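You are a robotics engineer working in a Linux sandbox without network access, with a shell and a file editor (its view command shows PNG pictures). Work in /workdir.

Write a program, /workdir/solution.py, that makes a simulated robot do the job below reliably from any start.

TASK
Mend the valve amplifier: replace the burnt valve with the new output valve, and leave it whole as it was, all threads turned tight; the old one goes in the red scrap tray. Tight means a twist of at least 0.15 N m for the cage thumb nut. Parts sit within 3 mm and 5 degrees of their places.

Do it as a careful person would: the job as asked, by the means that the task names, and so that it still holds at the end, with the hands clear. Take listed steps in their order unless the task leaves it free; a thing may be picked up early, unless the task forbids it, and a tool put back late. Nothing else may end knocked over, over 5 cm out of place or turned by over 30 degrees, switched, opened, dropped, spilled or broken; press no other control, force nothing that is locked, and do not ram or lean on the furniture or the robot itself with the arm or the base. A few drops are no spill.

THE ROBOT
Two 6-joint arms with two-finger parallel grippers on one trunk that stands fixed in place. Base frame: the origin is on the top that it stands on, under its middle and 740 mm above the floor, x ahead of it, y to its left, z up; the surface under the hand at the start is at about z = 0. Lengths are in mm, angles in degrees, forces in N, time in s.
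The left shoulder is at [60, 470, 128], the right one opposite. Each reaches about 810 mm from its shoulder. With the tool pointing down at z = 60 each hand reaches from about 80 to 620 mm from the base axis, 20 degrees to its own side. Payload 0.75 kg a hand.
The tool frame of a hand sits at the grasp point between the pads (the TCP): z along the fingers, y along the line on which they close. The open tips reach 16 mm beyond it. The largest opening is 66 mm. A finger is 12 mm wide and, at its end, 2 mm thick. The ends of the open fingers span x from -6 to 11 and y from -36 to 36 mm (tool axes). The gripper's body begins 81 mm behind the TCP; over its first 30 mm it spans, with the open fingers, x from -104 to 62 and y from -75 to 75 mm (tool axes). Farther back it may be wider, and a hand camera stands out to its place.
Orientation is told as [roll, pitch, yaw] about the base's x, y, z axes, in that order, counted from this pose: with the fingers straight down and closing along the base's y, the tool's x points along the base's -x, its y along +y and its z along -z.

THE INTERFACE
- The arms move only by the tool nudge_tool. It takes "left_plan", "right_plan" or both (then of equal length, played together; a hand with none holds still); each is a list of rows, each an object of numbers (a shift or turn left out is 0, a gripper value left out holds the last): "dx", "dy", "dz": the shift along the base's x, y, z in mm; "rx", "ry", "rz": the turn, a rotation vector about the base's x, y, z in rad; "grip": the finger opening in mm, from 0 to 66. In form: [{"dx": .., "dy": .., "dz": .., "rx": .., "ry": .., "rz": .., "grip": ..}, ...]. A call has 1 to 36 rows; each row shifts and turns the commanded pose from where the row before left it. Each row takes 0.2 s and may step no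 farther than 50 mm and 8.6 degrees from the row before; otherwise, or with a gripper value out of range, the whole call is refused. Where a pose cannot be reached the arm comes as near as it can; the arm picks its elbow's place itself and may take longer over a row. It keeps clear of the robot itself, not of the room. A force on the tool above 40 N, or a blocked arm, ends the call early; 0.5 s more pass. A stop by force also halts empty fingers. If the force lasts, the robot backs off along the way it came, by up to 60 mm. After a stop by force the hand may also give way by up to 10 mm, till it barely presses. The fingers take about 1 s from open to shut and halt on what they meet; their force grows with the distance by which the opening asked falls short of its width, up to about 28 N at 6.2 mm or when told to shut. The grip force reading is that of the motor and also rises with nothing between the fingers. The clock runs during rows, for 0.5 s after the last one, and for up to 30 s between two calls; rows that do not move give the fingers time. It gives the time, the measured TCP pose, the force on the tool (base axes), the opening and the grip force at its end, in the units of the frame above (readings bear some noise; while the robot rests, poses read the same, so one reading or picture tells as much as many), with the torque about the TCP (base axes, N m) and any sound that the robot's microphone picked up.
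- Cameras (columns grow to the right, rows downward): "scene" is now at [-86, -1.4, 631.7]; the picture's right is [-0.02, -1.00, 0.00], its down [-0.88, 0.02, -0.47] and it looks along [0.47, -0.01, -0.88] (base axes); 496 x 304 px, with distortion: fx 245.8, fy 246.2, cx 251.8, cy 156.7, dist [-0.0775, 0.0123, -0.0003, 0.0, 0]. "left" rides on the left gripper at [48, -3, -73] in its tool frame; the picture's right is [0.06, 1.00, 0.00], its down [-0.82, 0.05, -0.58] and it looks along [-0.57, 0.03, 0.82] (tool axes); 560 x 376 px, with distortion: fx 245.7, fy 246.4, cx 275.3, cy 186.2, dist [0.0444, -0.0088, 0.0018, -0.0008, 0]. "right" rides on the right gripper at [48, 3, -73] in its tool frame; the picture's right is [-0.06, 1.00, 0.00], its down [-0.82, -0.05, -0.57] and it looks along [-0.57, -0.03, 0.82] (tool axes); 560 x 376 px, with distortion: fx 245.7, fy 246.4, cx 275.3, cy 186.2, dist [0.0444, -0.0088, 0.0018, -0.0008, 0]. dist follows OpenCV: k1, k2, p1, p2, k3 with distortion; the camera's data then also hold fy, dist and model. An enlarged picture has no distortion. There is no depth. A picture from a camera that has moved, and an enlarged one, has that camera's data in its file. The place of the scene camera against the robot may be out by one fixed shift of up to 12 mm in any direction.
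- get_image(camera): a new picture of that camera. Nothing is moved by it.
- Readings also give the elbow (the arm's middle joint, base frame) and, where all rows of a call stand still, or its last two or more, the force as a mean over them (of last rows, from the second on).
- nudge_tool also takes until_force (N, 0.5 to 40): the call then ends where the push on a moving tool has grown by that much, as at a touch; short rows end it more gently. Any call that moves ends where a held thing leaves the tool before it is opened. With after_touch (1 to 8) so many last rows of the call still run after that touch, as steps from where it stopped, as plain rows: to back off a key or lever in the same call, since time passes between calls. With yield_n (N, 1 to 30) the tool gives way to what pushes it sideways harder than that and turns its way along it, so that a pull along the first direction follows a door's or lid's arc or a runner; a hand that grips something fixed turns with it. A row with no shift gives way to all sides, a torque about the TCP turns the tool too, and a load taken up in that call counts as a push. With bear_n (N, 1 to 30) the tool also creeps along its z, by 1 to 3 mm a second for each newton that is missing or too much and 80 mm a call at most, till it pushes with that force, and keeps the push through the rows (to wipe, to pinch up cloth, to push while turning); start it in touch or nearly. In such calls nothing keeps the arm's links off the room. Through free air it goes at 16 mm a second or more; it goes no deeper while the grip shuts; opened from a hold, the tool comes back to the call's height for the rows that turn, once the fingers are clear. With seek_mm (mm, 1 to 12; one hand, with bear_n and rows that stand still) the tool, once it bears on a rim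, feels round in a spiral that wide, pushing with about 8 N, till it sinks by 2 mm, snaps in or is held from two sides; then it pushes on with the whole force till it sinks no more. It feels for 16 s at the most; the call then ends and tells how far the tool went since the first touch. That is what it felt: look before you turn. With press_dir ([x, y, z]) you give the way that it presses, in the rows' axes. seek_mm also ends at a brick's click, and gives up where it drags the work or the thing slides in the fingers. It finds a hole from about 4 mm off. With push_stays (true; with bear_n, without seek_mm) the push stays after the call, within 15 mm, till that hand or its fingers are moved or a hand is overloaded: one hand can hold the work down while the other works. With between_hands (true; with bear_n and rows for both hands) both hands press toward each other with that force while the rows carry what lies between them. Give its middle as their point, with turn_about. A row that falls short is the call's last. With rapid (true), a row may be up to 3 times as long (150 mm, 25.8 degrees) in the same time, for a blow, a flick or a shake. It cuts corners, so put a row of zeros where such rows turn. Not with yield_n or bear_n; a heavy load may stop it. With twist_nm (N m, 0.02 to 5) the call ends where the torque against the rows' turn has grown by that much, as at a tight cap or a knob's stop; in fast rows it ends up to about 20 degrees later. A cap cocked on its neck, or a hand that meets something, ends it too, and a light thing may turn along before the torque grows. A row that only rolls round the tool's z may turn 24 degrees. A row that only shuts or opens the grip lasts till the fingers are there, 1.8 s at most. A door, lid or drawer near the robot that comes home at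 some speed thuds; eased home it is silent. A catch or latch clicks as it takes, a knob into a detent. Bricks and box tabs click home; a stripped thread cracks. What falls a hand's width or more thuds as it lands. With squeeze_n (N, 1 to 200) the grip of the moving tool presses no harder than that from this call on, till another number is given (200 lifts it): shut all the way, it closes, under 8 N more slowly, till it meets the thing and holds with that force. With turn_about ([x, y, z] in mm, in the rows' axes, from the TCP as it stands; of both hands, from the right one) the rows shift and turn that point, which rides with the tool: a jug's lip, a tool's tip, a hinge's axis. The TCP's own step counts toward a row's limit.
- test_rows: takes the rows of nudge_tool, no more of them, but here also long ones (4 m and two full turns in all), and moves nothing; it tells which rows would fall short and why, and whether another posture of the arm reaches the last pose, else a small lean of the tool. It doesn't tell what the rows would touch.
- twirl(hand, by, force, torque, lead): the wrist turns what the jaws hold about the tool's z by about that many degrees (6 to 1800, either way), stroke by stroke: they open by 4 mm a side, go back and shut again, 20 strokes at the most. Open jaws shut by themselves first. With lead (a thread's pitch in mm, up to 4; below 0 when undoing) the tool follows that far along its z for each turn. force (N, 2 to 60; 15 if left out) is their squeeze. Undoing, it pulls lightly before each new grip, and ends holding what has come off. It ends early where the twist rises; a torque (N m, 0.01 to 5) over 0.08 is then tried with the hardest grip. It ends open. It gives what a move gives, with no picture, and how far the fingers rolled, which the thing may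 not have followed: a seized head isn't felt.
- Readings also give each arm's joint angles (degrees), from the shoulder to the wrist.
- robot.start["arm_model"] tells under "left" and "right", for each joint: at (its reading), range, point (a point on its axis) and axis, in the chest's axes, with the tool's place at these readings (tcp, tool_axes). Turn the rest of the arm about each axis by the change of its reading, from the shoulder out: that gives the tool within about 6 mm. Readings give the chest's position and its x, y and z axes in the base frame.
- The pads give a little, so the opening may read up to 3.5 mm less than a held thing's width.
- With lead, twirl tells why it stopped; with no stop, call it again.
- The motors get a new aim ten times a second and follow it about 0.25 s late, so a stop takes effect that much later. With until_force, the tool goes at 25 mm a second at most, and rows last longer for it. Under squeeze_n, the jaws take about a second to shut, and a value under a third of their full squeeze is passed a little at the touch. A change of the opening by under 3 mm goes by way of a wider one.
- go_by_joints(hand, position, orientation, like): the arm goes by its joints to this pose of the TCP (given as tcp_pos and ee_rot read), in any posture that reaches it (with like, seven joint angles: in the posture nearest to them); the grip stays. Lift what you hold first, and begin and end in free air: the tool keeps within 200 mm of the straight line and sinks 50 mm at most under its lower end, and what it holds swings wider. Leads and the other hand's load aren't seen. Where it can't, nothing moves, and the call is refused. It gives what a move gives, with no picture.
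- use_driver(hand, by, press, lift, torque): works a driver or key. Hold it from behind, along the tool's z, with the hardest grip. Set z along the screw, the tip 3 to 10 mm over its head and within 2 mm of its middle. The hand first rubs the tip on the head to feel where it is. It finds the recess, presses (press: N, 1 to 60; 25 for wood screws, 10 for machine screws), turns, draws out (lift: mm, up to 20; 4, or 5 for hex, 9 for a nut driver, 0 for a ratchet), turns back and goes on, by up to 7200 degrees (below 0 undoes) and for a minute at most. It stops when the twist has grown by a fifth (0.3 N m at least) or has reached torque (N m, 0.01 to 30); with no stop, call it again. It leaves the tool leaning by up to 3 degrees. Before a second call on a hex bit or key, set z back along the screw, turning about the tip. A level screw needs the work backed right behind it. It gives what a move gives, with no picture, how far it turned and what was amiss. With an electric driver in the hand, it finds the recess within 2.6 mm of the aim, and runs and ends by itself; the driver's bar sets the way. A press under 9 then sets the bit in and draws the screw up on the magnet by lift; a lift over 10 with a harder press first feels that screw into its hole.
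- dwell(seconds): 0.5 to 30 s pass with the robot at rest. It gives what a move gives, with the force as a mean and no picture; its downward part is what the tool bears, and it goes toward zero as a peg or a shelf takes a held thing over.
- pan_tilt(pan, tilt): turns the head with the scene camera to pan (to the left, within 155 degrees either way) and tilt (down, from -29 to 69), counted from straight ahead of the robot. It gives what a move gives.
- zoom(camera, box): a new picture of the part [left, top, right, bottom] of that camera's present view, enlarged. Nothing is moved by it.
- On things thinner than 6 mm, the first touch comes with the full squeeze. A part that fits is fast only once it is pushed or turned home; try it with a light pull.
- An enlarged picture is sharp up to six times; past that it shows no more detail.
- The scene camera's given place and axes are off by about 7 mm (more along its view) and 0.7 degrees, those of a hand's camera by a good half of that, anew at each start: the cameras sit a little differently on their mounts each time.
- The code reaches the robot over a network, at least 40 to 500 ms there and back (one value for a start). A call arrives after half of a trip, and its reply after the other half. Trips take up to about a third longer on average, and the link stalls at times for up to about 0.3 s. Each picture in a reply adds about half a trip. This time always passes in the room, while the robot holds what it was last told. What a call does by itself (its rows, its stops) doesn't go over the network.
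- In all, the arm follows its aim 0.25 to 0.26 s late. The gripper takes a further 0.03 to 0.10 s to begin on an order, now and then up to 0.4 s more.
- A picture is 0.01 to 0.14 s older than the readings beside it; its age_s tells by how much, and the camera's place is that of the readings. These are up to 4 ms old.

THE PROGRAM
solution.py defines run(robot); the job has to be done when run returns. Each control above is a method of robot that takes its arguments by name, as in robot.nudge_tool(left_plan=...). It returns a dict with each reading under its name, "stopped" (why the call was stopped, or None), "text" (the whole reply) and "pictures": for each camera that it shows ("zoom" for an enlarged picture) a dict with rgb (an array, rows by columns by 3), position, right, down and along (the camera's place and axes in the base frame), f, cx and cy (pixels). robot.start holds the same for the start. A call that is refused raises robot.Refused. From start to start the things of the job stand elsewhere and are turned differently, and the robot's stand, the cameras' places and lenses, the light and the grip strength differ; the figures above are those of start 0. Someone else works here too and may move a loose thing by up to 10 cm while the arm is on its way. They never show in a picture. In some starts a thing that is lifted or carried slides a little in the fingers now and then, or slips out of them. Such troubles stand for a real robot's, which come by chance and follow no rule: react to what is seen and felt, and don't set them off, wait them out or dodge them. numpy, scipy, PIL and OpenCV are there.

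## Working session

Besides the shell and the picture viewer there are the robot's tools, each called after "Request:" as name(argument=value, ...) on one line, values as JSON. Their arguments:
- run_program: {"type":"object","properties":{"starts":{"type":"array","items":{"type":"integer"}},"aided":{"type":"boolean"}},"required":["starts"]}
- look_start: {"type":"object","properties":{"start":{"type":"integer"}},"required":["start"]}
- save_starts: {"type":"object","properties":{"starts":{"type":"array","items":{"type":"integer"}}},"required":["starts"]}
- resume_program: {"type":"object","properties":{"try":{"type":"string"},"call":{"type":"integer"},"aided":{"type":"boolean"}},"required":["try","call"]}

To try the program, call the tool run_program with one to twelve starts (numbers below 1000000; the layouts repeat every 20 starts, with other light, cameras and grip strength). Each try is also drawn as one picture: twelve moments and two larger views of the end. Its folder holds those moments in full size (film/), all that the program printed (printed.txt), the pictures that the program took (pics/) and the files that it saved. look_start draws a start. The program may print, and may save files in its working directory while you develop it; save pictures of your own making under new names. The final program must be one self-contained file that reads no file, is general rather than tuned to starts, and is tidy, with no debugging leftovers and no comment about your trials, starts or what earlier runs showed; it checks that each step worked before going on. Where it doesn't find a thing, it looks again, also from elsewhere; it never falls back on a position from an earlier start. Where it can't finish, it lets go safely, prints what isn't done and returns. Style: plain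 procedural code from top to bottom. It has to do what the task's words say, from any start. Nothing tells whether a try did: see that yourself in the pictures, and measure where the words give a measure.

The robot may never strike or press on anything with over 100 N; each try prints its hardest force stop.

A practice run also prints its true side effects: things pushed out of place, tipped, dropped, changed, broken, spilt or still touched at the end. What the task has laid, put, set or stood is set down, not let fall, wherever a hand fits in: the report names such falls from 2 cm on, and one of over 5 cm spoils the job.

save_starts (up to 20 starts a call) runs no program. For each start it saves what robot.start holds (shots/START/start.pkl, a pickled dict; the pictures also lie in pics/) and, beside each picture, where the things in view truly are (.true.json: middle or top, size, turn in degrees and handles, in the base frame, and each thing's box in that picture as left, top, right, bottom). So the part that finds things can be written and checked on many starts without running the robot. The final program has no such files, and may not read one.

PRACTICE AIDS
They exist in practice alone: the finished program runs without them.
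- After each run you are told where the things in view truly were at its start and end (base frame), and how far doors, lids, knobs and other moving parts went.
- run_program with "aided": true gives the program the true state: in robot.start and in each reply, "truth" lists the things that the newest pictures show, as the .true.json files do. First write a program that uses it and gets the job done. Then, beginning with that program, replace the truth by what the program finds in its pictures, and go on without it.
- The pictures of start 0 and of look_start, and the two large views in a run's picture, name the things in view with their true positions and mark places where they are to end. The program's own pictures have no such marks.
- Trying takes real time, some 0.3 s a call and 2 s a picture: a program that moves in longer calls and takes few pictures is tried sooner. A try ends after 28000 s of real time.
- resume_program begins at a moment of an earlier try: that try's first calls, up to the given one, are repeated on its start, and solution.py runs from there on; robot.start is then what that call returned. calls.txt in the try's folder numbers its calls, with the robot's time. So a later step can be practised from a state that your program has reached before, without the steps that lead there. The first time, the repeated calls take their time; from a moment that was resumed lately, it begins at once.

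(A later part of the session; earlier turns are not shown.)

```bash
cd /workdir; cat dev/p4*.py; cat dev/dbg.py dev/g1.py mk.py dev/ed.py
```

```text
# ---------------------------------------------------------------- finding things

CELL = 4.
TABLE = lattice(np.arange(-440, 240, CELL), span(700, CELL), 0).reshape(170, -1, 3)
AMP_HULLS = [corners(box) for box in AMP_BOXES + ((-52, -36, -135, 10, 12, 42), (-16, 16, -70, 70, DECK, 143))]


def scene_view():
    """A picture of the scene camera, placed in the amplifier's frame."""
    return placed(make_view(call('get_image', camera='scene')['pictures']['scene']), S['scene_fix'])


def enlarged(view, point, radius, hand=None):
    """A new picture of the part of the view that lies within the radius of the point."""
    size = np.array(view['hidden'].shape[::-1])
    half = size / size[1] * min(view['f'][1] * radius / np.linalg.norm(point - view['T'][:3, 3]), size[1] / 2)
    middle = np.clip(project(view, point), half, size - half)
    reply = call('zoom', camera=hand or 'scene', box=np.r_[middle - half, middle + half].tolist())
    return dict(make_view(reply['pictures']['zoom']), T=view['T'])


def spot_amp():
    """Sets the amplifier's frame from the scene camera. Tells whether the amplifier is there."""
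    view, T0 = scene_view(), inv(S['amp']) @ frame((250, 0, 0))
    doubt = spread(10, (1, 1, 4))
    steps = lattice(span(196, 7), span(280, 7), 0, 0, 0, span(24, 6) * DEG)
    for _, x in best_steps(view, amp_shape, T0, steps, T0[:3, 3], (20, 20, 1, 1, 1, .3), 4):
        T = fit([view], amp_shape, shifted(T0, x), doubt, reaches=(3, 2, 2))['T']
        close = enlarged(view, put(T, (50, 0, 70)), 125)
        found = fit([close], amp_shape, T, doubt)
        dbg_fit('amp', [close], amp_shape, found)
        if found['score'] > 0.5:
            level = frame(found['T'][:3, 3] * [1, 1, 0], turn(UP * yaw_of(found['T']) * DEG))
            dbg('amp moved by', level[:3, 3], yaw_of(level))
            S['amp'], S['scene_fix'] = S['amp'] @ level, inv(found['T']) @ S['scene_fix']
            S['at'] = {name: T if mounted(name) else inv(level) @ T for name, T in S['at'].items()}
            for hand in SIDE:
                S[hand]['cov'][6:12, 6:12] += spread(1.5, 0.15)
            return True
    return False


def find_amp():
    for pan, tilt in ((0, 62), (0, 56), (18, 62), (-18, 62)):
        call('pan_tilt', pan=pan, tilt=tilt)
        if spot_amp():
            return
    raise Missed('the amplifier is not to be seen')


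def tints(view):
    """Maps of the picture's colours. The table's own colour is the commonest one round the amplifier."""
    rgb = cv2.GaussianBlur(view['rgb'].astype(np.float32), (0, 0), 0.7) + 8
    r, g, b = np.moveaxis(rgb, 2, 0)
    hue = np.dstack([np.log(r / g), np.log(b / g), np.log(g)])
    uv = project(view, lattice(np.arange(-180, 120, 12), span(420, 12), 0))
    seen = in_sight(view, uv)
    off = hue - np.median(sample(hue, uv[seen] if seen.any() else uv), 0)
    table = (np.hypot(off[..., 0], off[..., 1]) < 0.13) & (off[..., 2] > -0.9) & (off[..., 2] < 0.6)
    red, brown = (r > 2 * g) & (r > 2 * b), (r > 1.3 * g) & (g > 1.15 * b)
    return dict(table=table, tray=red, nut=(g > 1.55 * b) & (r > g) & (r < 1.65 * g),
                valve=~(table | red | brown), cage=~table & (off[..., 2] < -0.5))


def from_above(view, image, z):
    """The image as a map of the level z, and where that map is known."""
    uv = project(view, TABLE + z * UP)
    known = in_sight(view, uv)
    return sample(image.astype(np.float32), uv) * known, known


def without_known(view, but=(), amp=True):
    view = dict(view)
    hulls = [put(T, kind(name)['hull']) for name, T in S['at'].items() if name not in S['lost'].union(but)]
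    for P in hulls + AMP_HULLS * amp:
        hide(view, P, 3)
    return view


def map_table(view):
    """Notes how far each place on the table is from things that have no model here, and from the table's edge."""
    free = from_above(view, tints(view)['table'] | without_known(view)['hidden'], 0)[0] > 0.5
    free = cv2.morphologyEx(free.astype(np.uint8), cv2.MORPH_CLOSE, np.ones((3, 3)))
    S['clutter'] = cv2.distanceTransform(np.pad(free, 1), cv2.DIST_L2, 3)[1:-1, 1:-1] * CELL
    dbg_map(S['clutter'])


def clutter_distance(P):
    if S['clutter'] is None:
        return np.full(P.shape[:-1], 1e3)
    i = np.clip(np.round((P[..., :2] - TABLE[0, 0, :2]) / CELL).astype(int), 0, np.array(TABLE.shape[:2]) - 1)
    return S['clutter'][i[..., 0], i[..., 1]]


def related(name):
    """The thing, with what it may lie in or hold."""
    return [name] + ['tray'] * (name == 'burnt valve' or name in S['lost'])


def in_tray(point):
    return 'tray' in S['at'] and (np.abs(put(inv(S['at']['tray']), point)) < [45, 70, 40]).all()


def likely_spots(view, name):
    """Places on the table and on the amplifier's deck where the colours suggest the thing."""
    size = np.ptp(kind(name)['hull'], axis=0).mean() / CELL
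    colours, base, spots = tints(view), put(S['amp'], TABLE), []
    from_shoulder = np.hypot(base[..., 0] - 60, np.abs(base[..., 1]) - 470)
    round_about = cv2.GaussianBlur(from_above(view, colours['table'], 0)[0], (0, 0), 1.3 * size)
    possible = (from_shoulder > 130) & (np.hypot(base[..., 0], base[..., 1]) > 55) & (base[..., 0] > -85)
    possible &= round_about > 0.15
    on_deck = (TABLE[..., 0] > -36) & (TABLE[..., 0] < 132) & (np.abs(TABLE[..., 1]) < 150)
    for level, allowed in ((0, possible & ~on_deck & (TABLE[..., 0] < 190)), (DECK, on_deck)):
        seen = from_above(without_known(view, related(name), amp=not level), colours[name.split()[-1]],
                          level + 0.7 * middle_of(name)[2])[0]
        merit = cv2.GaussianBlur(seen, (0, 0), size / 3) - 1.5 * cv2.GaussianBlur(seen, (0, 0), size)
        merit *= allowed
        for _ in range(6):
            best = np.unravel_index(merit.argmax(), merit.shape)
            if merit[best] > 0.06:
                floor = 4 * (name != 'tray' and in_tray(TABLE[best]))
                spots.append((merit[best] - level / 400, TABLE[best] + (level + floor) * UP))
            merit[np.linalg.norm(TABLE - TABLE[best], axis=2) < 45] = 0
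    return [spot for _, spot in sorted(spots, key=lambda s: -s[0])]


def resting(name, spot, tilt=0., azimuth=0.):
    """Pose of a thing that rests on a level surface with its middle over the spot."""
    R = turn(UP * azimuth * DEG) @ turn((0, tilt * DEG, 0))
    return frame(spot - (R @ middle_of(name)) * [1, 1, 0] - (kind(name)['hull'] @ R[2]).min() * UP, R)


def tilt_of(T):
    return np.degrees(np.arccos(np.clip(T[2, 2], -1, 1)))


def lean_of(T):
    return 180 - tilt_of(T)


def doubt_for(name, T, mm, degrees):
    """A spread of poses, in which a round thing keeps its turn about its own axis."""
    keep = np.eye(6)
    keep[3:, 3:] -= is_round(name) * np.outer(T[:3, 2], T[:3, 2])
    return keep @ spread(np.array(mm), degrees) @ keep


def looks_like(view, name, T):
    """Whether the colours at this pose are those of the thing."""
    middle = np.broadcast_to(middle_of(name), kind(name)['hull'].shape)
    uv = project(view, put(T, np.vstack([middle + k * (kind(name)['hull'] - middle) for k in (.3, .6, .8)])))
    uv = uv[in_sight(view, uv)]
    return len(uv) > 5 and sample(tints(view)[name.split()[-1]].astype(np.float32), uv).mean() > 0.3


def recognise(view, name, spot, reach, fine):
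    """The best fit of the thing, in any way that it can rest, within that reach of the spot."""
    shape, maps, guesses = kind(name)['shape'], edge_maps(view), []
    for tilt in kind(name)['tilts']:
        turns = not is_round(name) or tilt % 180 > 0
        steps = lattice(span(reach, fine), span(reach, fine), 0, 0, 0, span(10 * turns, 10) * DEG)
        found = []
        for azimuth in (0,) if not turns else range(0, 360, 30) if is_round(name) else range(-90, 90, 30):
            T = resting(name, spot, tilt, azimuth)
            found += [(merit, shifted(T, x, spot)) for merit, x in best_steps(view, shape, T, steps, spot, 6, 2, maps)]
        guesses += [T for _, T in sorted(found, key=lambda f: -f[0])[:3]]
    fits = [fit([view], shape, T, doubt_for(name, T, (4, 4, 1), (1, 1, 8)), put(T, middle_of(name))) for T in guesses]
    return max(fits, key=lambda f: f['count'] * (f['score'] - 0.4))


def search(view, name, hand=None):
    """Looks for the thing in the view: where it was, and wherever else it seems to be."""
    size = np.linalg.norm(np.ptp(kind(name)['hull'], axis=0))
    spots = likely_spots(view, name)
    if name in S['lost']:
        spots = spots[:5] + [SEATS[name][:3, 3]]
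    if name in S['at']:
        spots.sort(key=lambda spot: np.linalg.norm((spot - S['at'][name][:3, 3])[:2]) > size / 2)
    for spot in spots[:7]:
        close = enlarged(view, spot + middle_of(name) / 2, 0.45 * size + 45, hand)
        found = recognise(without_known(close, related(name), amp=False), name, spot, 14 + size / 6, 1.5 + size / 120)
        dbg_fit(f'{name} at {spot}', [close], kind(name)['shape'], found)
        if found['score'] > 0.5 and found['count'] > 40 and looks_like(close, name, found['T']):
            S['at'][name] = found['T']
            S['lost'].discard(name)
            return True
    return False


def sight(hand, view, name, reach=0.):
    """Corrects the pose of a thing that lies before the hand. Tells whether it is there."""
    T, shape, view = S['at'][name], kind(name)['shape'], placed(view, tool(hand))
    middle, starts, trust = put(T, middle_of(name)), [np.zeros(6)], kind(name)['trust']
    if reach:
        turns = span(0 if is_round(name) and tilt_of(T) < 20 else 4, 2) * DEG
        steps = lattice(span(reach, 1.5), span(reach, 1.5), span(4, 4) * trust, 0, 0, turns)
        starts += [x for _, x in best_steps(view, shape, T, steps, middle, (5, 5, 20, 1, 1, 1), 3)]
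    doubt = doubt_for(name, T, (8, 8, 3 * trust + lean_of(tool(hand)) / 25), (1, 1, 6))
    found = max((fit([view], shape, T, doubt, middle, (6, 4, 3, 2, 2), x) for x in starts), key=lambda f: f['score'])
    dbg_fit('sight ' + name, [view], shape, found)
    if found['score'] < 0.38 or found['count'] < 20:
        return False
    S['at'][name] = found['T']
    return True


def check_hold(hand, view):
    """Measures how the held thing sits between the fingers."""
    H = S[hand]
    name, T = H['held'], H['hold']
    shape, pad, trust = kind(name)['shape'], np.array(kind(name)['pad'], float), kind(name)['trust']
    doubt = doubt_for(name, T, (3, 0.5, 4 * trust), (1, 8 * trust, 1))
    found = fit([view], shape, T, doubt, pad, (6, 4, 3, 2, 2))
    if found['score'] < 0.7:
        steps = lattice(span(9, 1), 0, np.arange(-6, 17, 1.5) * trust, 0, span(24, 2) * DEG * trust, 0)
        found = max([found] + [fit([view], shape, T, doubt, pad, (6, 4, 3, 2, 2), x) for _, x in
                               best_steps(view, shape, T, steps, pad, (3, 3, 4, 1, .1, 1), 4)], key=lambda f: f['score'])
    dbg_fit('hold ' + name, [view], shape, found)
    if found['score'] > 0.45:
        H['hold'] = found['T']
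    return found['score'] > 0.45


def find_stripe(view, T):
    """The pose T of a valve, turned about its axis so that it has its white stripe where the view shows it; or None."""
    a, eye = np.arange(360) * DEG, put(inv(T), view['T'][:3, 3])
    normal = np.c_[-np.cos(a), -np.sin(a), 0 * a]
    uv = project(view, put(T, 16.2 * normal[:, None] + np.linspace(19, 29, 6)[:, None] * UP))
    facing = (normal @ eye - 16.2 > 0.25 * (np.hypot(eye[0], eye[1]) - 16.2)) & in_sight(view, uv).all(1)
    bright = np.median(sample(view['rgb'].astype(np.float32).mean(2), uv), 1) + 10
    inner, before, after = (np.mean([np.roll(bright, k) for k in ks], 0)
                            for ks in (range(-6, 7), range(10, 16), range(-15, -9)))
    merit = np.where(facing, inner / np.maximum(before, after), 0)
    best = merit.argmax()
    dbg('stripe', best, merit[best], inner[best], facing.sum())
    if merit[best] < 1.6:
        return None
    weight = np.maximum(np.roll(bright, 11 - best)[:23] - (before[best] + after[best] + inner[best]) / 3, 0)
    return T @ frame(R=turn(UP * (best + weight @ np.arange(-11, 12) / weight.sum()) * DEG))

# ---- development helpers
import pickle, os
np.set_printoptions(precision=2,suppress=True,linewidth=220)
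POSES={}; LOG=[]; OUT=[]; NCALL=[0]
def dbg(*a):
    OUT.append(f'[{NCALL[0]}] '+' '.join(f'{x:.2f}' if isinstance(x,(float,np.floating)) else str(x) for x in a))
    open('dbg.txt','a').write(OUT[-1]+'\n')
def overlay(view,T,shape,s=1):
    o=cv2.resize(np.ascontiguousarray(view['rgb'][:,:,::-1]),None,fx=s,fy=s,interpolation=cv2.INTER_CUBIC)
    hid=cv2.resize(view['hidden'].astype(np.uint8),None,fx=s,fy=s,interpolation=cv2.INTER_NEAREST)
    o[cv2.morphologyEx(hid,cv2.MORPH_GRADIENT,np.ones((2,2)))>0]=(255,0,255)
    if shape:
        E=shape(put(inv(T),view['T'][:3,3])); uv=project(view,put(T,E[:,:3]))
        for u in uv[in_sight(view,uv)]:
            x,y=((u+.5)*s).astype(int); o[max(y-1,0):y+1,max(x-1,0):x+1]=(0,255,0)
    return o
def dbg_fit(tag,views,shape,f):
    dbg(tag,'score',f['score'],'n',f['count'],'x',f['x'][:3],f['x'][3:]/DEG)
    for i,v in enumerate(views): cv2.imwrite(f"f{NCALL[0]:04d}_{'_'.join(tag.split(' at ')[0].split())}{i}.jpg",overlay(v,f['T'],shape))
def extra(r):
    return ' / '.join(l for l in r['text'].split('\n') if not l.startswith(('left_','right_','chest','head pan','time:','taken')) and 'joints allow' not in l and 'stops so far' not in l and 'f, cx and cy' not in l)
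_call=call
def call(name,**a):
    keep_state(); r=_call(name,**a); NCALL[0]+=1
    LOG.append((name,a,r))
    if r['pictures']: POSES[NCALL[0]]={h:tool(h) for h in SIDE}
    e=extra(r)
    if e or r['stopped']: dbg('   >>',name,e,'| STOPPED',r['stopped'])
    return r
def pose_str(T):
    R=T[:3,:3]@FINGERS_DOWN if T[2,2]<0 else T[:3,:3]
    y=yaw_of(T); tilt=Rot.from_matrix(R@turn(-UP*y*DEG)).as_rotvec()/DEG
    return f'{T[:3,3]} tilt {tilt[:2]} yaw {y:.1f}'
def show(h,tag=''):
    r=S['now']; dbg(tag,h,'t',r['time'],pose_str(tool(h)),'F',r[h+'_force'],'T',r[h+'_ft_torque'],'gap',gap(h),'gf',r[h+'_grip_force'],'q6',r[h+'_joint angles'][6])
def truth(name):
    for n,a,r in LOG[::-1]+[(0,0,S['robot'].start)]:
        t=[x for x in r.get('truth',[]) if x['name']==name and 'centre' in x]
        if t: return t
STATES={}
def keep_state():
    import zlib
    d={k:(v if k!='now' else {a:b for a,b in v.items() if a not in('pictures','truth')}) for k,v in S.items() if k!='robot'}
    if d['clutter'] is not None: d['clutter']=np.clip(d['clutter'],0,255).astype(np.uint8)
    STATES[NCALL[0]]=zlib.compress(pickle.dumps(d),1)
def restore(robot,n,blob):
    import base64
    import zlib; blob=base64.b64decode(blob)
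    S.clear(); S.update(pickle.loads(zlib.decompress(blob) if blob[0]==0x78 else blob)); S['clutter']=None if S['clutter'] is None else S['clutter']*1.; S['robot']=robot; NCALL[0]=n
    S.setdefault('heard',[])
    for h in SIDE: S[h].setdefault('nut_height',0.); S[h].setdefault('free_twists',[])
def dump():
    keep_state(); pickle.dump(STATES,open('states.pkl','wb'))
    pickle.dump(LOG,open('log.pkl','wb')); pickle.dump(POSES,open('poses.pkl','wb'))
def tr(name): 
    t=truth(name) or []
    c=truth('amplifier chassis') or [x for x in S['robot'].start.get('truth',[]) if x['name']=='amplifier chassis']
    c=np.array(c[0]['centre'])*[1,1,0]-[41,0,0] if c else 0
    return [((np.array(x['centre'])-c).tolist(),x['yaw'],x['tilt']) for x in t]
def dbg_map(m): cv2.imwrite(f'map{NCALL[0]:04d}.jpg',np.clip(m[::-1,::-1]*3+60*(m[::-1,::-1]>0),0,255).astype(np.uint8))
RESUME=None
def devrun(robot,body):
    if RESUME: restore(robot,*RESUME)
    else: begin(robot)
    try: body()
    except Missed as e: dbg('MISSED',e); print('MISSED',e)
    finally: dump()
def body():
    do_steps(STEPS)
#!/usr/bin/env python3
"""mk.py script [try call]: builds a development solution.py"""
import sys,pickle,base64,os,glob
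parts=[open(f).read() for f in sorted(glob.glob('dev/p[0-9]_*.py'))+['dev/dbg.py']]
parts.append(open(sys.argv[1]).read())
if len(sys.argv)>2:
    d='runs/'+sys.argv[2]; n=int(sys.argv[3])
    blob=pickle.load(open(d+'/states.pkl','rb'))[n]
    parts.append(f'RESUME=({n},{base64.b64encode(blob)!r})\n')
parts.append('def run(robot):\n    devrun(robot,body)\n')
open('solution.py','w').write('\n'.join(parts))
compile(open('solution.py').read(),'solution.py','exec')
import re
def sub(f,a,b):
    f=glob.glob(f'/workdir/dev/p{f}_*.py')[0]
    s=open(f).read(); assert s.count(a)==1,(f,a,s.count(a)); open(f,'w').write(s.replace(a,b))
def subdef(name,new):
    for f in glob.glob('/workdir/dev/p[0-9]_*.py'):
        s=open(f).read(); m=re.search(r'^def '+name+r'\(.*?(?=^def |^# |^[A-Z_][A-Z_, ]* = |\Z)',s,re.S|re.M)
        if m:
            open(f,'w').write((s[:m.start()]+(new.strip('\n')+'\n\n\n' if new else '')+s[m.end():]).rstrip('\n')+'\n'); return
    assert 0,name
import glob
```

```bash
cd /workdir; sed -n 1,330p dev/p5*.py
```

```text
# ---------------------------------------------------------------- looking round

def holder_of(name):
    return next((hand for hand in SIDE if S[hand]['held'] == name), None)


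def stand_by(hand):
    """Takes an empty hand out to its side, where it hides nothing."""
    T = inv(S['amp']) @ upright((270, 340 * SIDE[hand], 260), -60 * SIDE[hand])
    if not S[hand]['held'] and np.linalg.norm(between(tool(hand), T)[:3]) > 30:
        travel(hand, T)


def look_closer(name):
    """Looks for a thing with the hands' cameras, from one place after the other."""
    for (x, y, yaw), hand in itertools.product(((-60, 260, -100), (60, 260, -60), (-130, 220, -90)), SIDE):
        T = upright((x, y * SIDE[hand], 200), yaw * SIDE[hand])
        if not S[hand]['held'] and fits_at(hand, [T], 66, margin=20):
            travel(hand, T, 66)
            view = look(hand)
            take_bearing(hand, view)
            found = search(placed(view, tool(hand)), name, hand)
            stand_by(hand)
            if found:
                return
    raise Missed(f'the {name} is nowhere to be seen')


def survey(*needed):
    """Looks where the loose things are now, and what is free on the table. The needed things have to be found."""
    for hand in SIDE:
        stand_by(hand)
    view = scene_view()
    loose = [name for name in dict.fromkeys([*S['at'], *needed]) if not mounted(name) and not holder_of(name)]
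    unseen = [name for name in sorted(loose, key=lambda name: name in S['lost']) if not search(view, name)]
    map_table(view)
    for name in needed:
        if name in unseen:
            look_closer(name)
            map_table(view)
    dbg('survey', {n: pose_str(S['at'][n]) for n in loose if n not in unseen}, 'unseen', unseen)


# ---------------------------------------------------------------- picking up and setting down

def grasp(name, azimuth, pitch=0.):
    """Pose of the tool in the thing's frame: it closes across the thing's axis and leans about that line."""
    R = turn(UP * azimuth * DEG) @ turn((0, pitch * DEG, 0)) @ FINGERS_DOWN
    return frame(kind(name)['grip'] * UP, R) @ frame(-np.array(kind(name)['pad']))


def grasps(name):
    """Ways to take hold of the thing as it rests now; the upright ones first, and those that close across the row."""
    T = S['at'][name]
    leans = sorted(span(50, 10), key=abs)
    if not is_round(name):
        return [grasp(name, azimuth) for azimuth in (-90, 90)]
    if tilt_of(T) > 135:
        return [frame(-7 * UP) @ grasp(name, azimuth, pitch) for pitch in (130, 135) for azimuth in range(0, 360, 20)]
    if tilt_of(T) > 20:
        up = np.degrees(np.arctan2(T[2, 1], T[2, 0]))
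        return [grasp(name, up + 90 - 90 * s, s * (tilt_of(T) + lean)) for lean in leans for s in (1, -1)]
    own = -yaw_of(T) * name.endswith('nut')
    azimuths = sorted(range(-180, 180, 15), key=lambda a: abs(abs(a) - 90))
    return [grasp(name, own + azimuth, lean) for lean in leans[:9] for azimuth in azimuths]


def backed(T, mm):
    return T @ frame((0, 0, -mm))


def can_pick(hand, name, G):
    T = S['at'][name] @ G
    return fits_at(hand, [T, backed(T, kind(name)['depth']), raised(T, 45)], kind(name)['wide'], [name])


def pick(hand, name, G):
    """Comes near the thing, makes sure of its place, and takes hold of it."""
    H, K = S[hand], kind(name)
    stand_by(OTHER[hand])
    far = backed(S['at'][name] @ G, K['depth'] + 30)
    travel(hand, far if fits_at(hand, [far], K['wide'], margin=8) else backed(far, -30), K['wide'])
    for reach in (18, 0):
        view = look(hand)
        if not take_bearing(hand, view) and mounted(name):
            raise Missed('the amplifier is not where it was')
        if not mounted(name) and not sight(hand, view, name, reach):
            raise Missed(f'the {name} is not where it was')
        settle(hand, backed(S['at'][name] @ G, K['depth']), 1.5 if reach else 0.7)
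    move(hand, S['at'][name] @ G, 6)
    settle(hand, S['at'][name] @ G, 1.2, 2)
    set_grip(hand, 0, squeeze_n=200)
    show(hand, 'shut')
    if abs(gap(hand) - K['width']) > 2.5:
        set_grip(hand, K['wide'])
        move(hand, backed(tool(hand), K['depth']))
        raise Missed(f'the fingers did not get the {name}')
    H['held'], H['hold'] = name, inv(tool(hand)) @ S['at'].pop(name)
    H['hold'][1, 3] -= put(H['hold'], K['grip'] * UP)[1]


def lift(hand):
    """Lifts what the hand has gripped out of whatever holds it lightly, and looks how it hangs."""
    here = tool(hand)
    for pull in (3, 7, 11, 16, 22):
        move(hand, raised(here, 5), 2, push=-pull)
        show(hand, 'pull')
        if tool(hand)[2, 3] > here[2, 3] + 5:
            move(hand, raised(here, 18), 5)
            return check_hold(hand, look(hand))
    name = S[hand]['held']
    let_go(hand, SEATS[name] if np.linalg.norm(between(here @ S[hand]['hold'], SEATS[name])[:3]) < 4 else None)
    raise Missed(f'the {name} does not come away')


def let_go(hand, T=None):
    """Opens the fingers and draws them back. T is where the thing now is, if that is known exactly."""
    H = S[hand]
    relax(hand, 2)
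    name, H['held'], here = H['held'], None, tool(hand)
    S['at'][name] = here @ H['hold'] if T is None else T
    set_grip(hand, kind(name)['wide'])
    move(hand, backed(here, kind(name)['depth'] + 5), 7)


def over(hand, T, height):
    """Pose of the tool that has the held thing so high over the pose T."""
    return raised(T @ inv(S[hand]['hold']), height)


def line_up(hand, T, height, within):
    """Brings the held thing exactly over the pose T, as the hand's camera shows the two."""
    for _ in range(3):
        view = look(hand)
        if not take_bearing(hand, view) and within < 1 and not take_bearing(hand, view, wide=True):
            raise Missed('the amplifier is not where it was')
        check_hold(hand, view)
        miss = stray(hand, over(hand, T, height))
        settle(hand, over(hand, T, height), within)
        if miss < within + 1:
            break


def aside(T, k, step):
    """The k-th pose on a spiral round T, for a part that does not go in at once."""
    return shifted(T, np.r_[step * np.sqrt(k) * np.array([np.cos(2.4 * k), np.sin(2.4 * k)]), 0, 0, 0, 0])


PARKING = {'left nut': (-30, 200, 0), 'right nut': (-30, -200, 0), 'cage': (60, 320, 0),
           'new valve': (-100, -120, 0), 'burnt valve': (-100, -120, 0)}


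def free_spots(name, tilt):
    """Places on the table with room for the thing; those that are roomy and near its parking place first."""
    spots = TABLE[::4, ::4].reshape(-1, 3)
    far = np.linalg.norm(spots - PARKING[name], axis=1)
    spots, far = spots[far < 400], far[far < 400]
    foot = kind(name)['hull'][::2] * [1, 1, 0] + 10 * UP
    space = room(spots[:, None] + foot, obstacles('left', [name])).min(1) - (tilt > 0) * middle_of(name)[2]
    found = []
    for k in np.argsort(far - 2 * np.minimum(space, 50)):
        if space[k] > 18 and len(found) < 150 and all(np.linalg.norm(spots[k] - spot) > 20 for spot in found):
            found.append(spots[k])
    return found


def place_for(hand, name, T, G, tilt, spots):
    """A pose with that tilt at which the hand can set down the thing that is at T and gripped by G; or None."""
    turns = [np.eye(4)]
    if is_round(name):
        spin = frame(R=turn(UP * -np.arctan2(G[1, 2], G[0, 2])))
        turns = [resting(name, np.zeros(3), tilt, yaw) @ spin for yaw in range(0, 360, 30)]
        turns.sort(key=lambda R: np.linalg.norm(between(T, R)[3:]))
    for spot, R in itertools.product(spots[:len(spots) // len(turns) + 10], turns):
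        there, K = frame(spot) @ R @ G, kind(name)
        if fits_at(hand, [there, raised(there, 40), backed(there, K['depth'] + 5)], K['wide'], [name], 12):
            return frame(spot) @ R
    return None


def set_down(hand, T):
    travel(hand, over(hand, T, 20))
    line_up(hand, T, 12, 2)
    touch_down(hand, over(hand, T, 0), (-2, -5, -8))
    let_go(hand)


def park(hand):
    """Sets the held thing down on a free place of the table, upright if the hand can."""
    name, hold = S[hand]['held'], S[hand]['hold']
    for tilt in kind(name)['tilts'][:3]:
        T = place_for(hand, name, tool(hand) @ hold, inv(hold), tilt, free_spots(name, tilt))
        if T is not None:
            return set_down(hand, T)
    raise Missed(f'there is no room for the {name}')


def rearrange(name):
    """Takes a thing that rests badly to its parking place, and sets it down as nearly upright as one grip allows."""
    T = S['at'][name]
    ways = [(hand, G) for G in grasps(name) for hand in SIDE if can_pick(hand, name, G)]
    for tilt in (90,) if tilt_of(T) > 135 else kind(name)['tilts'][:3]:
        spots = free_spots(name, tilt)
        ways.sort(key=lambda way: max(lean_of(T @ way[1]), abs(lean_of(way[1]) - tilt)))
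        for hand, G in ways[:12]:
            place = place_for(hand, name, T, G, tilt, spots)
            if place is not None:
                dbg('rearrange', name, hand, pose_str(T), 'tool', pose_str(T @ G), 'to', pose_str(place), pose_str(place @ G))
                pick(hand, name, G)
                lift(hand)
                return set_down(hand, place)
    raise Missed(f'the {name} is out of reach')


def take(name, hands, suits):
    """Picks the thing up by a grip that suits what comes next, after setting it down anew if need be.
    Gives the hand that holds it."""
    for _ in range(5):
        if holder_of(name):
            return holder_of(name)
        survey(name)
        if name != 'new valve' or tilt_of(S['at'][name]) < 20 and turn_to_stripe(name):
            for G, hand in itertools.product(grasps(name), hands):
                if suits(hand, G) and can_pick(hand, name, G):
                    dbg('take', name, hand, pose_str(S['at'][name] @ G))
                    pick(hand, name, G)
                    lift(hand)
                    return hand
        rearrange(name)
    raise Missed(f'there is no good grip on the {name}')


# ---------------------------------------------------------------- the thumb nuts

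STROKE, STROKES_A_TURN, THREAD = 44., 8.6, 6.


def nut_pose(hand, height=0.):
    """Pose of the tool for its nut on the stud, or so high over it. The fingers have room there for a stroke."""
    return raised(SEATS[hand + ' nut'], np.clip(S[hand]['nut_height'], 0, THREAD) + height) @ grasp('nut', -90 * SIDE[hand])


def strokes(hands, way, n):
    """Each hand turns its nut by n strokes, loose for way 1 and tight for way -1, and ends holding it."""
    plans, middles = {}, {}
    for hand in hands:
        middles[hand] = q = solve(hand, nut_pose(hand), S[hand]['q'])
        aim, half = aims_for(hand, q)[0], ROLL * way * SIDE[hand] * STROKE / 2 * DEG
        here = np.r_[aim[:5], S[hand]['q'][5]]
        plans[hand] = [(here, None)]
        for _ in range(n):
            plans[hand] += [(here, 29), (aim - half, None), (aim - half, None), (aim - half, 0)] + [(aim + half, None)] * 2
            here = aim + half
    play(plans)
    for hand, q in middles.items():
        show(hand, f"strokes {S[hand]['nut_height']:.1f}")
        if abs(gap(hand) - KINDS['nut']['width']) > 2.5:
            raise Missed(f'the fingers did not get the {hand} nut')
        S[hand]['sag'][1:3] += 0.3 * np.clip(q - S[hand]['q'], -.3 * DEG, .3 * DEG)[1:3]
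        S[hand]['nut_height'] += way * n / STROKES_A_TURN


def comes_free(hand):
    """Pulls lightly on the nut in the fingers, and tells whether it rose."""
    here = tool(hand)
    move(hand, raised(here, 4), 2, push=-7)
    show(hand, 'pulled')
    if tool(hand)[2, 3] > here[2, 3] + 4:
        return True
    move(hand, here, push=0)
    return False


def go_to_nut(hand):
    travel(hand, nut_pose(hand, 60), 29)
    for height in (26, 24):
        if not take_bearing(hand, look(hand)) and height == 26:
            raise Missed('the amplifier is not where it was')
        settle(hand, nut_pose(hand, height))
    move(hand, nut_pose(hand), 6)
    settle(hand, nut_pose(hand), 1, 2)


def leave_nut(hand):
    set_grip(hand, 29)
    move(hand, nut_pose(hand, 30))


def undo_nuts():
    """Both hands turn their nuts nearly off; then one after the other takes its nut away."""
    for hand in SIDE:
        if S[hand]['held']:
            park(hand)
    hands = [hand for hand in SIDE if mounted(hand + ' nut')]
    for hand in hands:
        go_to_nut(hand)
    while hands and max(S[hand]['nut_height'] for hand in hands) < THREAD - 1:
        strokes(hands, 1, 3)
    for hand in hands:
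        H, name = S[hand], hand + ' nut'
        for _ in range(16):
            strokes([hand], 1, 2)
            if H['nut_height'] > THREAD - 0.2 and comes_free(hand):
                break
        else:
            raise Missed(f'the {name} does not come off')
        H['held'], H['hold'] = name, inv(grasp(name, -90 * SIDE[hand]))
        del S['at'][name]
        move(hand, raised(tool(hand), 10))
        park(hand)
        stand_by(hand)


def start_thread(hand):
    """Sets the held nut on its stud and gives it a first turn, till a light pull no longer lifts it."""
    H, name = S[hand], hand + ' nut'
    seat = SEATS[name]
    H['hold'] = H['hold'] @ frame(R=turn(UP * DEG * (yaw_of(over(hand, seat, 0)) + 90 * SIDE[hand] - STROKE / 2)))
    travel(hand, over(hand, seat, 24))
    for k in range(6):
        line_up(hand, aside(seat, k, 1), 15, 0.5)
        dbg(tr('cage thumb nut'))
        touch_down(hand, over(hand, aside(seat, k, 1), 0), (7, 3))
        q = S[hand]['q']
        turned = q - ROLL * SIDE[hand] * STROKE * DEG
        play({hand: [(aim, None) for aim in aims_for(hand, np.array([q, q, turned, turned]), push=12)]})
        show(hand, 'first turn'); dbg(tr('cage thumb nut'))
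        if not comes_free(hand):
            S['at'][name], H['held'], H['nut_height'] = seat, None, THREAD
            return
```

```bash
cd /workdir; sed -n 331,640p dev/p5*.py; cat dev/off.py; cat dev/mock.py
```

```text
        move(hand, over(hand, seat, 17))
    park(hand)
    raise Missed(f'the {name} does not take the thread')


def put_nuts_on():
    for hand in SIDE:
        name = hand + ' nut'
        if not mounted(name):
            take(name, [hand], lambda _, G: lean_of(G) < 5)
            start_thread(hand)
            strokes([hand], -1, 4)
            leave_nut(hand)


def tighten_nuts():
    """Both hands turn their nuts down, till the twist has stayed well over that of free turning."""
    for hand in SIDE:
        go_to_nut(hand)
    hands, last = list(SIDE), {hand: [] for hand in SIDE}
    for _ in range(50):
        strokes(hands, -1, 3 if min(S[hand]['nut_height'] for hand in hands) > 0.4 else 1)
        for hand in hands:
            twists = S[hand]['free_twists'] if S[hand]['nut_height'] > 0.4 else last[hand]
            twists.append(S['now'][hand + '_ft_torque'][2])
        hands = [hand for hand in hands
                 if len(last[hand]) < 6 or np.mean(last[hand][-4:]) - np.median(S[hand]['free_twists']) < 0.17]
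        if not hands:
            break
    dbg('twists', {h: (S[h]['free_twists'], last[h]) for h in SIDE}, tr('cage thumb nut'))
    for hand in SIDE:
        leave_nut(hand)
    if hands:
        raise Missed('a thumb nut does not come tight')


# ---------------------------------------------------------------- the cage

def over_valves(hand):
    return (np.abs((tool(hand) @ S[hand]['hold'])[:2, 3]) < 25).all()


def take_cage_off():
    seat = SEATS['cage']
    if not holder_of('cage') and not mounted('cage'):
        survey('cage')
        if S['at']['cage'][2, 3] < DECK / 2:
            return
    hand = take('cage', SIDE, lambda hand, G: True)
    if over_valves(hand):
        move(hand, over(hand, seat, 30), 5, push=0)
        move(hand, over(hand, seat, 104), 10)
    park(hand)


def put_cage_back():
    def suits(hand, G):
        return fits_at(hand, [seat @ G, raised(seat @ G, 104)], 66, ['cage'])

    seat = SEATS['cage']
    if mounted('cage'):
        return
    hand = take('cage', SIDE, suits)
    if not over_valves(hand):
        travel(hand, over(hand, seat, 104))
        line_up(hand, seat, 100, 2)
    move(hand, over(hand, seat, 16), 7)
    for k in range(10):
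        line_up(hand, aside(seat, k, 0.8), 15, 0.6)
        if touch_down(hand, over(hand, aside(seat, k, 0.8), 0), (8, 3, -3)) < 3:
            check_hold(hand, look(hand))
            dbg(put(tool(hand) @ S[hand]['hold'], KINDS['cage']['tips']), tr('valve cage'))
            if put(tool(hand) @ S[hand]['hold'], KINDS['cage']['tips'])[:, 2].max() < DECK + 4:
                return let_go(hand, seat)
        move(hand, over(hand, seat, 15), 3, push=0)
    raise Missed('the cage does not go over its studs')


# ---------------------------------------------------------------- the valves

def way_into_tray(hand, G):
    """For a valve gripped by G: the tool's poses when its tip meets the tray's floor and when it lies; or None."""
    tray = S['at']['tray']
    across = G[:3, 1] * [1, 1, 0] / np.hypot(G[0, 1], G[1, 1])
    own = np.array([across, np.cross(UP, across), UP])
    ways = []
    for lean, end, side, shift in itertools.product(range(90, 20, -10), (1, -1), (1, -1), (0, -12)):
        R, flat = (tray[:3, :3] @ turn((-end * a * DEG, 0, 0)) @ np.diag([side, side, 1]) @ own for a in (lean, 90))
        first = frame(put(tray, (shift, -end * 40, 4)) - (KINDS['valve']['hull'] @ R[2]).min() * UP, R)
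        slide = (flat - R) @ (66 * UP) * [1, 1, 0] + (20 - put(first, 66 * UP)[2]) * UP
        ways.append((90 - lean + 1.2 * max(0, lean_of(first @ G) - 25), first @ G, frame(slide) @ first @ G))
    for _, first, last in sorted(ways, key=lambda way: way[0]):
        if lean_of(first) < 60 and fits_at(hand, [last, first, raised(first, 45)], 36, ['burnt valve']):
            return first, last
    return None


def lay_in_tray(hand):
    """Lowers the valve on its tip and lets it swing down between the fingers, till it lies."""
    for _ in range(3):
        way = way_into_tray(hand, inv(S[hand]['hold']))
        if way is None:
            park(hand)
            raise Missed('there is no way into the tray')
        travel(hand, raised(way[0], 45))
        view, tray = look(hand), S['at']['tray']
        take_bearing(hand, view)
        check_hold(hand, view)
        if not sight(hand, view, 'tray', 12) and not search(scene_view(), 'tray'):
            park(hand)
            raise Missed('the tray is not where it was')
        if np.linalg.norm(between(tray, S['at']['tray'])[:2]) < 6:
            break
        map_table(scene_view())
    first, last = way_into_tray(hand, inv(S[hand]['hold'])) or way
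    move(hand, raised(first, 4))
    set_grip(hand, 0, squeeze_n=9)
    for k in np.linspace(0, 1, 5):
        move(hand, shifted(first, between(first, last) * [*[np.sin(k * np.pi / 2)] * 2, k, 0, 0, 0]), 4, push=1)
        show(hand, 'laying')
    let_go(hand, resting('valve', put(tool(hand), KINDS['valve']['pad']) * [1, 1, 0], 90, yaw_of(S['at']['tray']) + 90))
    set_grip(hand, 42, squeeze_n=200)


def is_scrapped():
    name = 'burnt valve'
    if mounted(name) or holder_of(name):
        return False
    survey('tray', name)
    return in_tray(put(S['at'][name], middle_of(name)))


def scrap_burnt_valve():
    def suits(hand, G):
        return (not mounted(name) or abs(G[0, 1]) > 0.9) and way_into_tray(hand, G) is not None

    name = 'burnt valve'
    if not is_scrapped():
        hand = take(name, ['right', 'left'], suits)
        if np.linalg.norm((tool(hand) @ S[hand]['hold'])[:2, 3]) < 10:
            move(hand, over(hand, SEATS[name], 32), 5)
        lay_in_tray(hand)
        dbg(tr('burnt valve'))
        if not is_scrapped():
            raise Missed('the burnt valve is not in the tray')


def turn_to_stripe(name):
    """Finds which way the white stripe of a standing valve faces, from one side after the other. Tells if it did."""
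    view = scene_view()
    T = find_stripe(enlarged(view, put(S['at'][name], 40 * UP), 65), S['at'][name])
    eye = put(inv(S['at'][name]), view['T'][:3, 3])
    for side in np.degrees(np.arctan2(eye[1], eye[0])) + np.array([120, -120, 180, 60, -60, 0]):
        if T is not None:
            break
        for pitch, hand in itertools.product((0, -15, 15, -30), SIDE):
            spy = S['at'][name] @ backed(grasp(name, side + 180, pitch), 50) @ frame((22, 0, 0))
            if fits_at(hand, [spy], 66, margin=12):
                stand_by(OTHER[hand])
                travel(hand, spy, 66)
                view = look(hand)
                take_bearing(hand, view)
                if not sight(hand, view, name, 18):
                    raise Missed(f'the {name} is not where it was')
                close = enlarged(placed(view, tool(hand)), put(S['at'][name], 25 * UP), 30, hand)
                T = find_stripe(close, S['at'][name])
                break
    if T is not None:
        S['at'][name] = T
        dbg('valve', pose_str(T), tr('output valve'))
    return T is not None


def fit_new_valve():
    def suits(hand, G):
        return fits_at(hand, [seat @ G, raised(seat @ G, 40), backed(seat @ G, 42)], 42, [name])

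    name, seat = 'new valve', SEATS['new valve']
    if mounted(name):
        return
    hand = take(name, sorted(SIDE, key=lambda h: -SIDE[h] * S['at'].get(name, seat)[1, 3]), suits)
    travel(hand, over(hand, seat, 30))
    for k in range(8):
        aim = aside(seat, k, 0.5) @ frame(R=turn(UP * (0, 0, 5, -5)[k % 4] * DEG))
        line_up(hand, aim, 19, 0.5)
        dbg(tr('output valve'))
        S['heard'].clear()
        if touch_down(hand, over(hand, aim, 0), (11, 6, 2)) < 10:
            for push in (6, 12, 16):
                move(hand, over(hand, seat, 0), 3, push=push)
                show(hand, 'press')
            check_hold(hand, look(hand))
            above = (tool(hand) @ S[hand]['hold'])[2, 3] - seat[2, 3]
            dbg('above', above, S['heard'], tr('output valve'))
            if above < (4 if 'snap' in ' '.join(S['heard']) else 1.5):
                return let_go(hand, seat)
        move(hand, raised(tool(hand), 8), 3, push=-6)
        move(hand, over(hand, seat, 22), 4)
    park(hand)
    raise Missed('the new valve does not go into its socket')


# ---------------------------------------------------------------- the job

def get_ready():
    """Finds the amplifier and the loose things, and learns where the hands and their cameras truly are."""
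    for hand, s in SIDE.items():
        q = posture(hand, inv(S['amp']) @ upright((270, 340 * s, 290), -60 * s))
        call('go_by_joints', hand=hand, position=[270, 340 * s, 290], orientation=[0, 0, -60 * s],
             like=np.insert(q / DEG, 2, 0).tolist())
        S[hand]['aim'] = q
        set_grip(hand, 66)
    find_amp()
    survey('tray', 'new valve')
    for hand, s in SIDE.items():
        for x, y, z in ((20, 150, 250), (-20, 190, 270), (10, 120, 280), (-50, 150, 250)):
            known = calibrate_camera(hand)
            move(hand, upright((x, y * s, z), -90 * s), 25)
            if known and take_bearing(hand, look(hand), wide=True):
                break
        else:
            raise Missed(f'the {hand} hand does not find its bearings')


def draw_back():
    """Takes the empty hands away from whatever they are at."""
    for hand in SIDE:
        if not S[hand]['held'] and S[hand]['aim'] is not None:
            relax(hand)
            set_grip(hand, min(max(gap(hand) + 7, 29), 66), squeeze_n=200)
            if clearance(hand, S[hand]['q'], gap(hand))[0] < 20:
                move(hand, backed(tool(hand), 35))
    for hand in SIDE:
        if S[hand]['aim'] is not None and S['clutter'] is not None:
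            stand_by(hand)


def regroup():
    """After a mishap: finds the amplifier anew, and takes what has fallen on to it to the table."""
    draw_back()
    if S['clutter'] is not None and not any(S[hand]['held'] for hand in SIDE):
        find_amp()
        fallen = list(S['lost'])
        survey(*fallen)
        for name in fallen:
            if name.endswith('nut') and S['at'][name][2, 3] > DECK / 2:
                rearrange(name)


def look_over():
    """Sees that the cage and its nuts are in their places, and the burnt valve in the tray."""
    scrap_burnt_valve()
    find_amp()


def give_up():
    for hand in SIDE:
        if S[hand]['held'] == 'cage' and over_valves(hand):
            touch_down(hand, over(hand, SEATS['cage'], 0), (8, 3, -3))
            let_go(hand)
        elif S[hand]['held']:
            park(hand)
    draw_back()


STEPS = ((get_ready, 'finding the parts'), (undo_nuts, 'undoing the thumb nuts'), (take_cage_off, 'taking the cage off'),
         (scrap_burnt_valve, 'laying the burnt valve in the tray'), (fit_new_valve, 'fitting the new valve'),
         (put_cage_back, 'putting the cage back'), (put_nuts_on, 'putting the thumb nuts on'),
         (tighten_nuts, 'tightening the thumb nuts'), (look_over, 'the last check'))


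def attempt(what, *actions):
    """Does the actions in turn, and tells whether all went well."""
    try:
        for action in actions:
            action()
    except (Missed, S['robot'].Refused) as trouble:
        print(f'{what}: {trouble}')
        dbg('TROUBLE', what, trouble)
        return False
    return True


def do_steps(steps):
    for k, (step, what) in enumerate(steps):
        dbg('STEP', what, S['now']['time'])
        if not attempt(what, step) and not any(attempt(what, regroup, step) for _ in range(6)):
            any(attempt('letting go', give_up) for _ in range(3))
            print('Not done: ' + ', '.join(what for _, what in steps[k:]) + '.')
            return
    print('The amplifier is mended.')
# offline helpers
import pickle,json,glob,sys,time
for f in sorted(glob.glob('/workdir/dev/p[0-9]_*.py')): exec(open(f).read())
np.set_printoptions(precision=2,suppress=True,linewidth=220)
def dbg(*a): print(*[f'{x:.2f}' if isinstance(x,(float,np.floating)) else x for x in a])
def dbg_fit(tag,views,shape,f): dbg(tag,'score',f['score'],'n',f['count'],'x',f['x'][:3],f['x'][3:]/DEG)
def loadv(f):
    f=f[:-4] if f.endswith('.png') else f
    p=json.load(open(f+'.json')); p['rgb']=cv2.imread(f+'.png')[:,:,::-1].copy(); return make_view(p)
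def overlay(view,T,shape,s=1):
    o=cv2.resize(np.ascontiguousarray(view['rgb'][:,:,::-1]),None,fx=s,fy=s,interpolation=cv2.INTER_CUBIC)
    if shape:
        E=shape(put(inv(T),view['T'][:3,3])); uv=project(view,put(T,E[:,:3]))
        for u in uv[in_sight(view,uv)]:
            x,y=((u+.5)*s).astype(int); o[max(y-1,0):y+1,max(x-1,0):x+1]=(0,255,0)
    return o
def tile(ims,cols,out='/tmp/m.png'):
    h=max(i.shape[0] for i in ims); w=max(i.shape[1] for i in ims); rows=-(-len(ims)//cols)
    o=np.zeros((rows*h,cols*w,3),np.uint8)
    for k,i in enumerate(ims): o[k//cols*h:k//cols*h+i.shape[0],k%cols*w:k%cols*w+i.shape[1]]=i if i.ndim==3 else i[...,None]
    cv2.imwrite(out,o)
def dbg_map(m): pass
def show(*a): pass

def state(run,n):
    import zlib
    b=pickle.load(open(f'/workdir/runs/{run}/states.pkl','rb'))[n]
    S.clear(); S.update(pickle.loads(zlib.decompress(b) if b[0]==0x78 else b))
    if S['clutter'] is not None: S['clutter']=S['clutter']*1.
    S.setdefault('heard',[])
    for h in SIDE: S[h].setdefault('nut_height',0.); S[h].setdefault('free_twists',[])
def pose_str(T):
    R=T[:3,:3]@FINGERS_DOWN if T[2,2]<0 else T[:3,:3]
    y=yaw_of(T); tilt=Rot.from_matrix(R@turn(-UP*y*DEG)).as_rotvec()/DEG
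    return f'{T[:3,3]} tilt {tilt[:2]} yaw {y:.1f}'
def tr(n): return ''
_C={}
def logs(run):
    if run not in _C:
        if len(_C)>1: _C.pop(next(iter(_C)))
        _C[run]=(pickle.load(open(f'/workdir/runs/{run}/log.pkl','rb')),pickle.load(open(f'/workdir/runs/{run}/states.pkl','rb')))
    return _C[run]
def state(run,n):
    import zlib
    b=logs(run)[1][n]
    S.clear(); S.update(pickle.loads(zlib.decompress(b) if b[0]==0x78 else b))
    if S['clutter'] is not None: S['clutter']=S['clutter']*1.
    S.setdefault('heard',[])
    for h in SIDE: S[h].setdefault('nut_height',0.); S[h].setdefault('free_twists',[])
class Replay:
    class Refused(Exception): pass
    def __init__(s,r): s.r=r
    def get_image(s,**k): return s.r
def hand_view(run,n):
    """state before call n, and look() of that call"""
    name,a,r=logs(run)[0][n-1]; state(run,n-1); S['robot']=Replay(r); return a['camera'],look(a['camera'])
def lines(run,pat):
    import re
    return [(int(l[1:l.index(']')]),l.strip()) for l in open(f'/workdir/runs/{run}/dbg.txt') if l[0]=='[' and re.search(pat,l)]
def zoom_view(run,n):
    """the zoom of call n, placed in the amp frame with the state after it"""
    name,a,r=logs(run)[0][n-1]; state(run,n); v=make_view(r['pictures']['zoom']); c=a['camera']
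    if c=='scene': return placed(v,S['scene_fix'])
    return dict(v,T=tool(c)@S[c]['mount'])
def true_at(run,n,name):
    L=logs(run)[0]
    for _,_,r in L[:n][::-1]:
        t=[x for x in r.get('truth',[]) if x['name']==name and 'centre' in x]
        if t: break
    for _,_,r in L[:n][::-1]:
        c=[x for x in r.get('truth',[]) if x['name']=='amplifier chassis']
        if c: break
    c=np.array(c[0]['centre'])*[1,1,0]-[41,0,0]
    return [((np.array(x['centre'])-c).tolist(),x['yaw'],x['tilt']) for x in t]
# planning test with ideal arms and ideal eyes
exec(open('/workdir/dev/off.py').read())
VERB=[1]
def dbg(*a):
    if VERB[0] and isinstance(a[0],str) and a[0] not in('settled','touched','survey') and (VERB[0]>1 or a[0]!='travel'): print(*[f'{x:.2f}' if isinstance(x,(float,np.floating)) else x for x in a])
class R0:
    class Refused(Exception): pass
def near_thing(hand):
    for n,T in S['at'].items():
        if n!='tray' and np.linalg.norm(put(T,kind(n)['grip']*UP)-put(tool(hand),kind(n)['pad']))<9: return n
def setgap(hand,o):
    if o is None: return
    n=S[hand]['held'] or near_thing(hand)
    S['now'][hand+'_finger_gap']=kind(n)['width'] if o==0 and n else o
def play(plans,**k):
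    for h,p in plans.items():
        rows_of(h,p)
        for a,o in p: setgap(h,o)
        S['now'][h+'_ft_torque']=[0,0,.4 if S[h]['nut_height']<0.2 else .1]
def follow(hand,Q,opening=None,push=None):
    S[hand]['q']=Q[-1]; S[hand]['aim']=Q[-1]; setgap(hand,opening)
    if push and push<0:
        if S[hand]['held'] and not (S[hand]['held'].endswith('nut') and tool(hand)[2,3]>60) or not S[hand]['held']:
            S[hand]['q']=solve(hand,raised(tool(hand),3),Q[-1])
        else: S[hand]['q']=solve(hand,raised(tool(hand),-3),Q[-1])
def call(name,**a):
    if name=='go_by_joints': S[a['hand']]['q']=np.array(a['like'])[JOINTS]*DEG
def look(hand): return dict(T=np.eye(4))
def scene_view(): return dict(T=inv(S['amp'])@frame((-86,0,630)))
def enlarged(v,*a): return v
def take_bearing(*a,**k): return True
def sight(*a): return True
def check_hold(*a): return True
def calibrate_camera(h): return True
def find_amp(): pass
def map_table(v): pass
def search(v,name,hand=None): S['lost'].discard(name); return name in S['at']
def find_stripe(v,T): return T
def touch_down(hand,T,hs): move(hand,T); return 0
def fresh():
    state('018_start7',19); S['robot']=R0
```

```bash
cd /workdir; cp -r dev dev_bak5; ls runs | tr '\n' ' '; ls shots | tr '\n' ' '; ls shots/0 shots/0/pics; df -h /workdir | tail -1; cat shots/18/pics/*scene.true.json | head -c 3000
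```

```text
003_start16 004_start0 005_start0 005_start8 006_start28 006_start7 006_start9 007_start0 008_start0 009_start0 010_start0 011_start0 012_start0 013_start0 014_start0 015_start0 016_start0 017_start18 017_start25 017_start3 017_start47 018_start0 018_start1 018_start13 018_start7 019_start0 020_start0 021_start0 022_start0 023_start0 024_start1 024_start13 024_start15 024_start18 024_start2 024_start3 024_start4 024_start5 024_start6 024_start7 024_start8 024_start9 025_start3 026_start15 0 1 10 11 12 13 14 15 16 17 18 19 2 3 4 5 6 7 8 9 shots/0:
pics
start.pkl

shots/0/pics:
000_left.json
000_left.png
000_left.true.json
000_right.json
000_right.png
000_right.true.json
000_scene.json
000_scene.png
000_scene.true.json
/dev/vda        252G  6.0G   76G   8% /
{"time_s": 0.0, "things": [{"name": "valve cage", "centre": [252.0, 100.0, 104.0], "size": [272.0, 54.0, 96.0], "yaw": -90.0, "tilt": 0, "foot_top_z": [56.0, 152.0], "box": [216, 86, 315, 140]}, {"name": "output valve", "centre": [252.0, 154.0, 100.0], "size": [32.0, 32.0, 86.0], "yaw": -90.0, "tilt": 0, "foot_top_z": [57.0, 143.0], "box": [239, 95, 251, 120]}, {"name": "output valve", "centre": [106.0, -61.0, 15.0], "size": [32.0, 32.0, 86.0], "yaw": -172.0, "tilt": 92, "foot_top_z": [-8.0, 39.0], "box": [292, 187, 327, 203]}, {"name": "rectifier valve", "centre": [252.0, 46.0, 100.0], "size": [32.0, 32.0, 86.0], "yaw": -90.0, "tilt": 0, "foot_top_z": [57.0, 143.0], "box": [279, 106, 293, 130]}, {"name": "cage thumb nut", "centre": [252.0, 222.0, 68.0], "size": [24.0, 24.0, 19.0], "yaw": -90.0, "tilt": 0, "foot_top_z": [58.0, 77.0], "box": [217, 104, 226, 114]}, {"name": "cage thumb nut", "centre": [252.0, -22.0, 68.0], "size": [24.0, 24.0, 19.0], "yaw": -90.0, "tilt": 0, "foot_top_z": [58.0, 77.0], "box":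 [306, 126, 316, 136]}, {"name": "burnt valve", "centre": [252.0, 100.0, 100.0], "size": [32.0, 32.0, 86.0], "yaw": -90.0, "tilt": 0, "foot_top_z": [57.0, 143.0], "box": [259, 101, 271, 125]}, {"name": "red scrap tray", "top": [345.0, -175.0, 4.0], "size": [144.0, 94.0], "yaw": -90.0}, {"name": "amplifier chassis", "centre": [293.0, 100.0, 62.0], "size": [300.0, 184.0, 124.0], "yaw": -90.0, "tilt": 0, "foot_top_z": [0.0, 124.0], "box": [208, 64, 328, 157]}, {"name": "leaflet", "centre": [540.0, 152.0, 133.0], "size": [420.0, 193.0, 265.0], "yaw": -81.0, "tilt": 0, "foot_top_z": [0.0, 265.0], "box": [202, -11, 361, 87]}, {"name": "valve holder", "centre": [143.0, -224.0, 10.0], "size": [52.0, 208.0, 20.0], "yaw": 10.0, "tilt": 0, "foot_top_z": [0.0, 20.0], "box": [332, 183, 417, 215]}, {"name": "scrap tray", "centre": [345.0, -175.0, 17.0], "size": [150.0, 100.0, 34.0], "yaw": -90.0, "tilt": 0, "foot_top_z": [0.0, 34.0], "box": [336, 104, 395, 150]}]}
```

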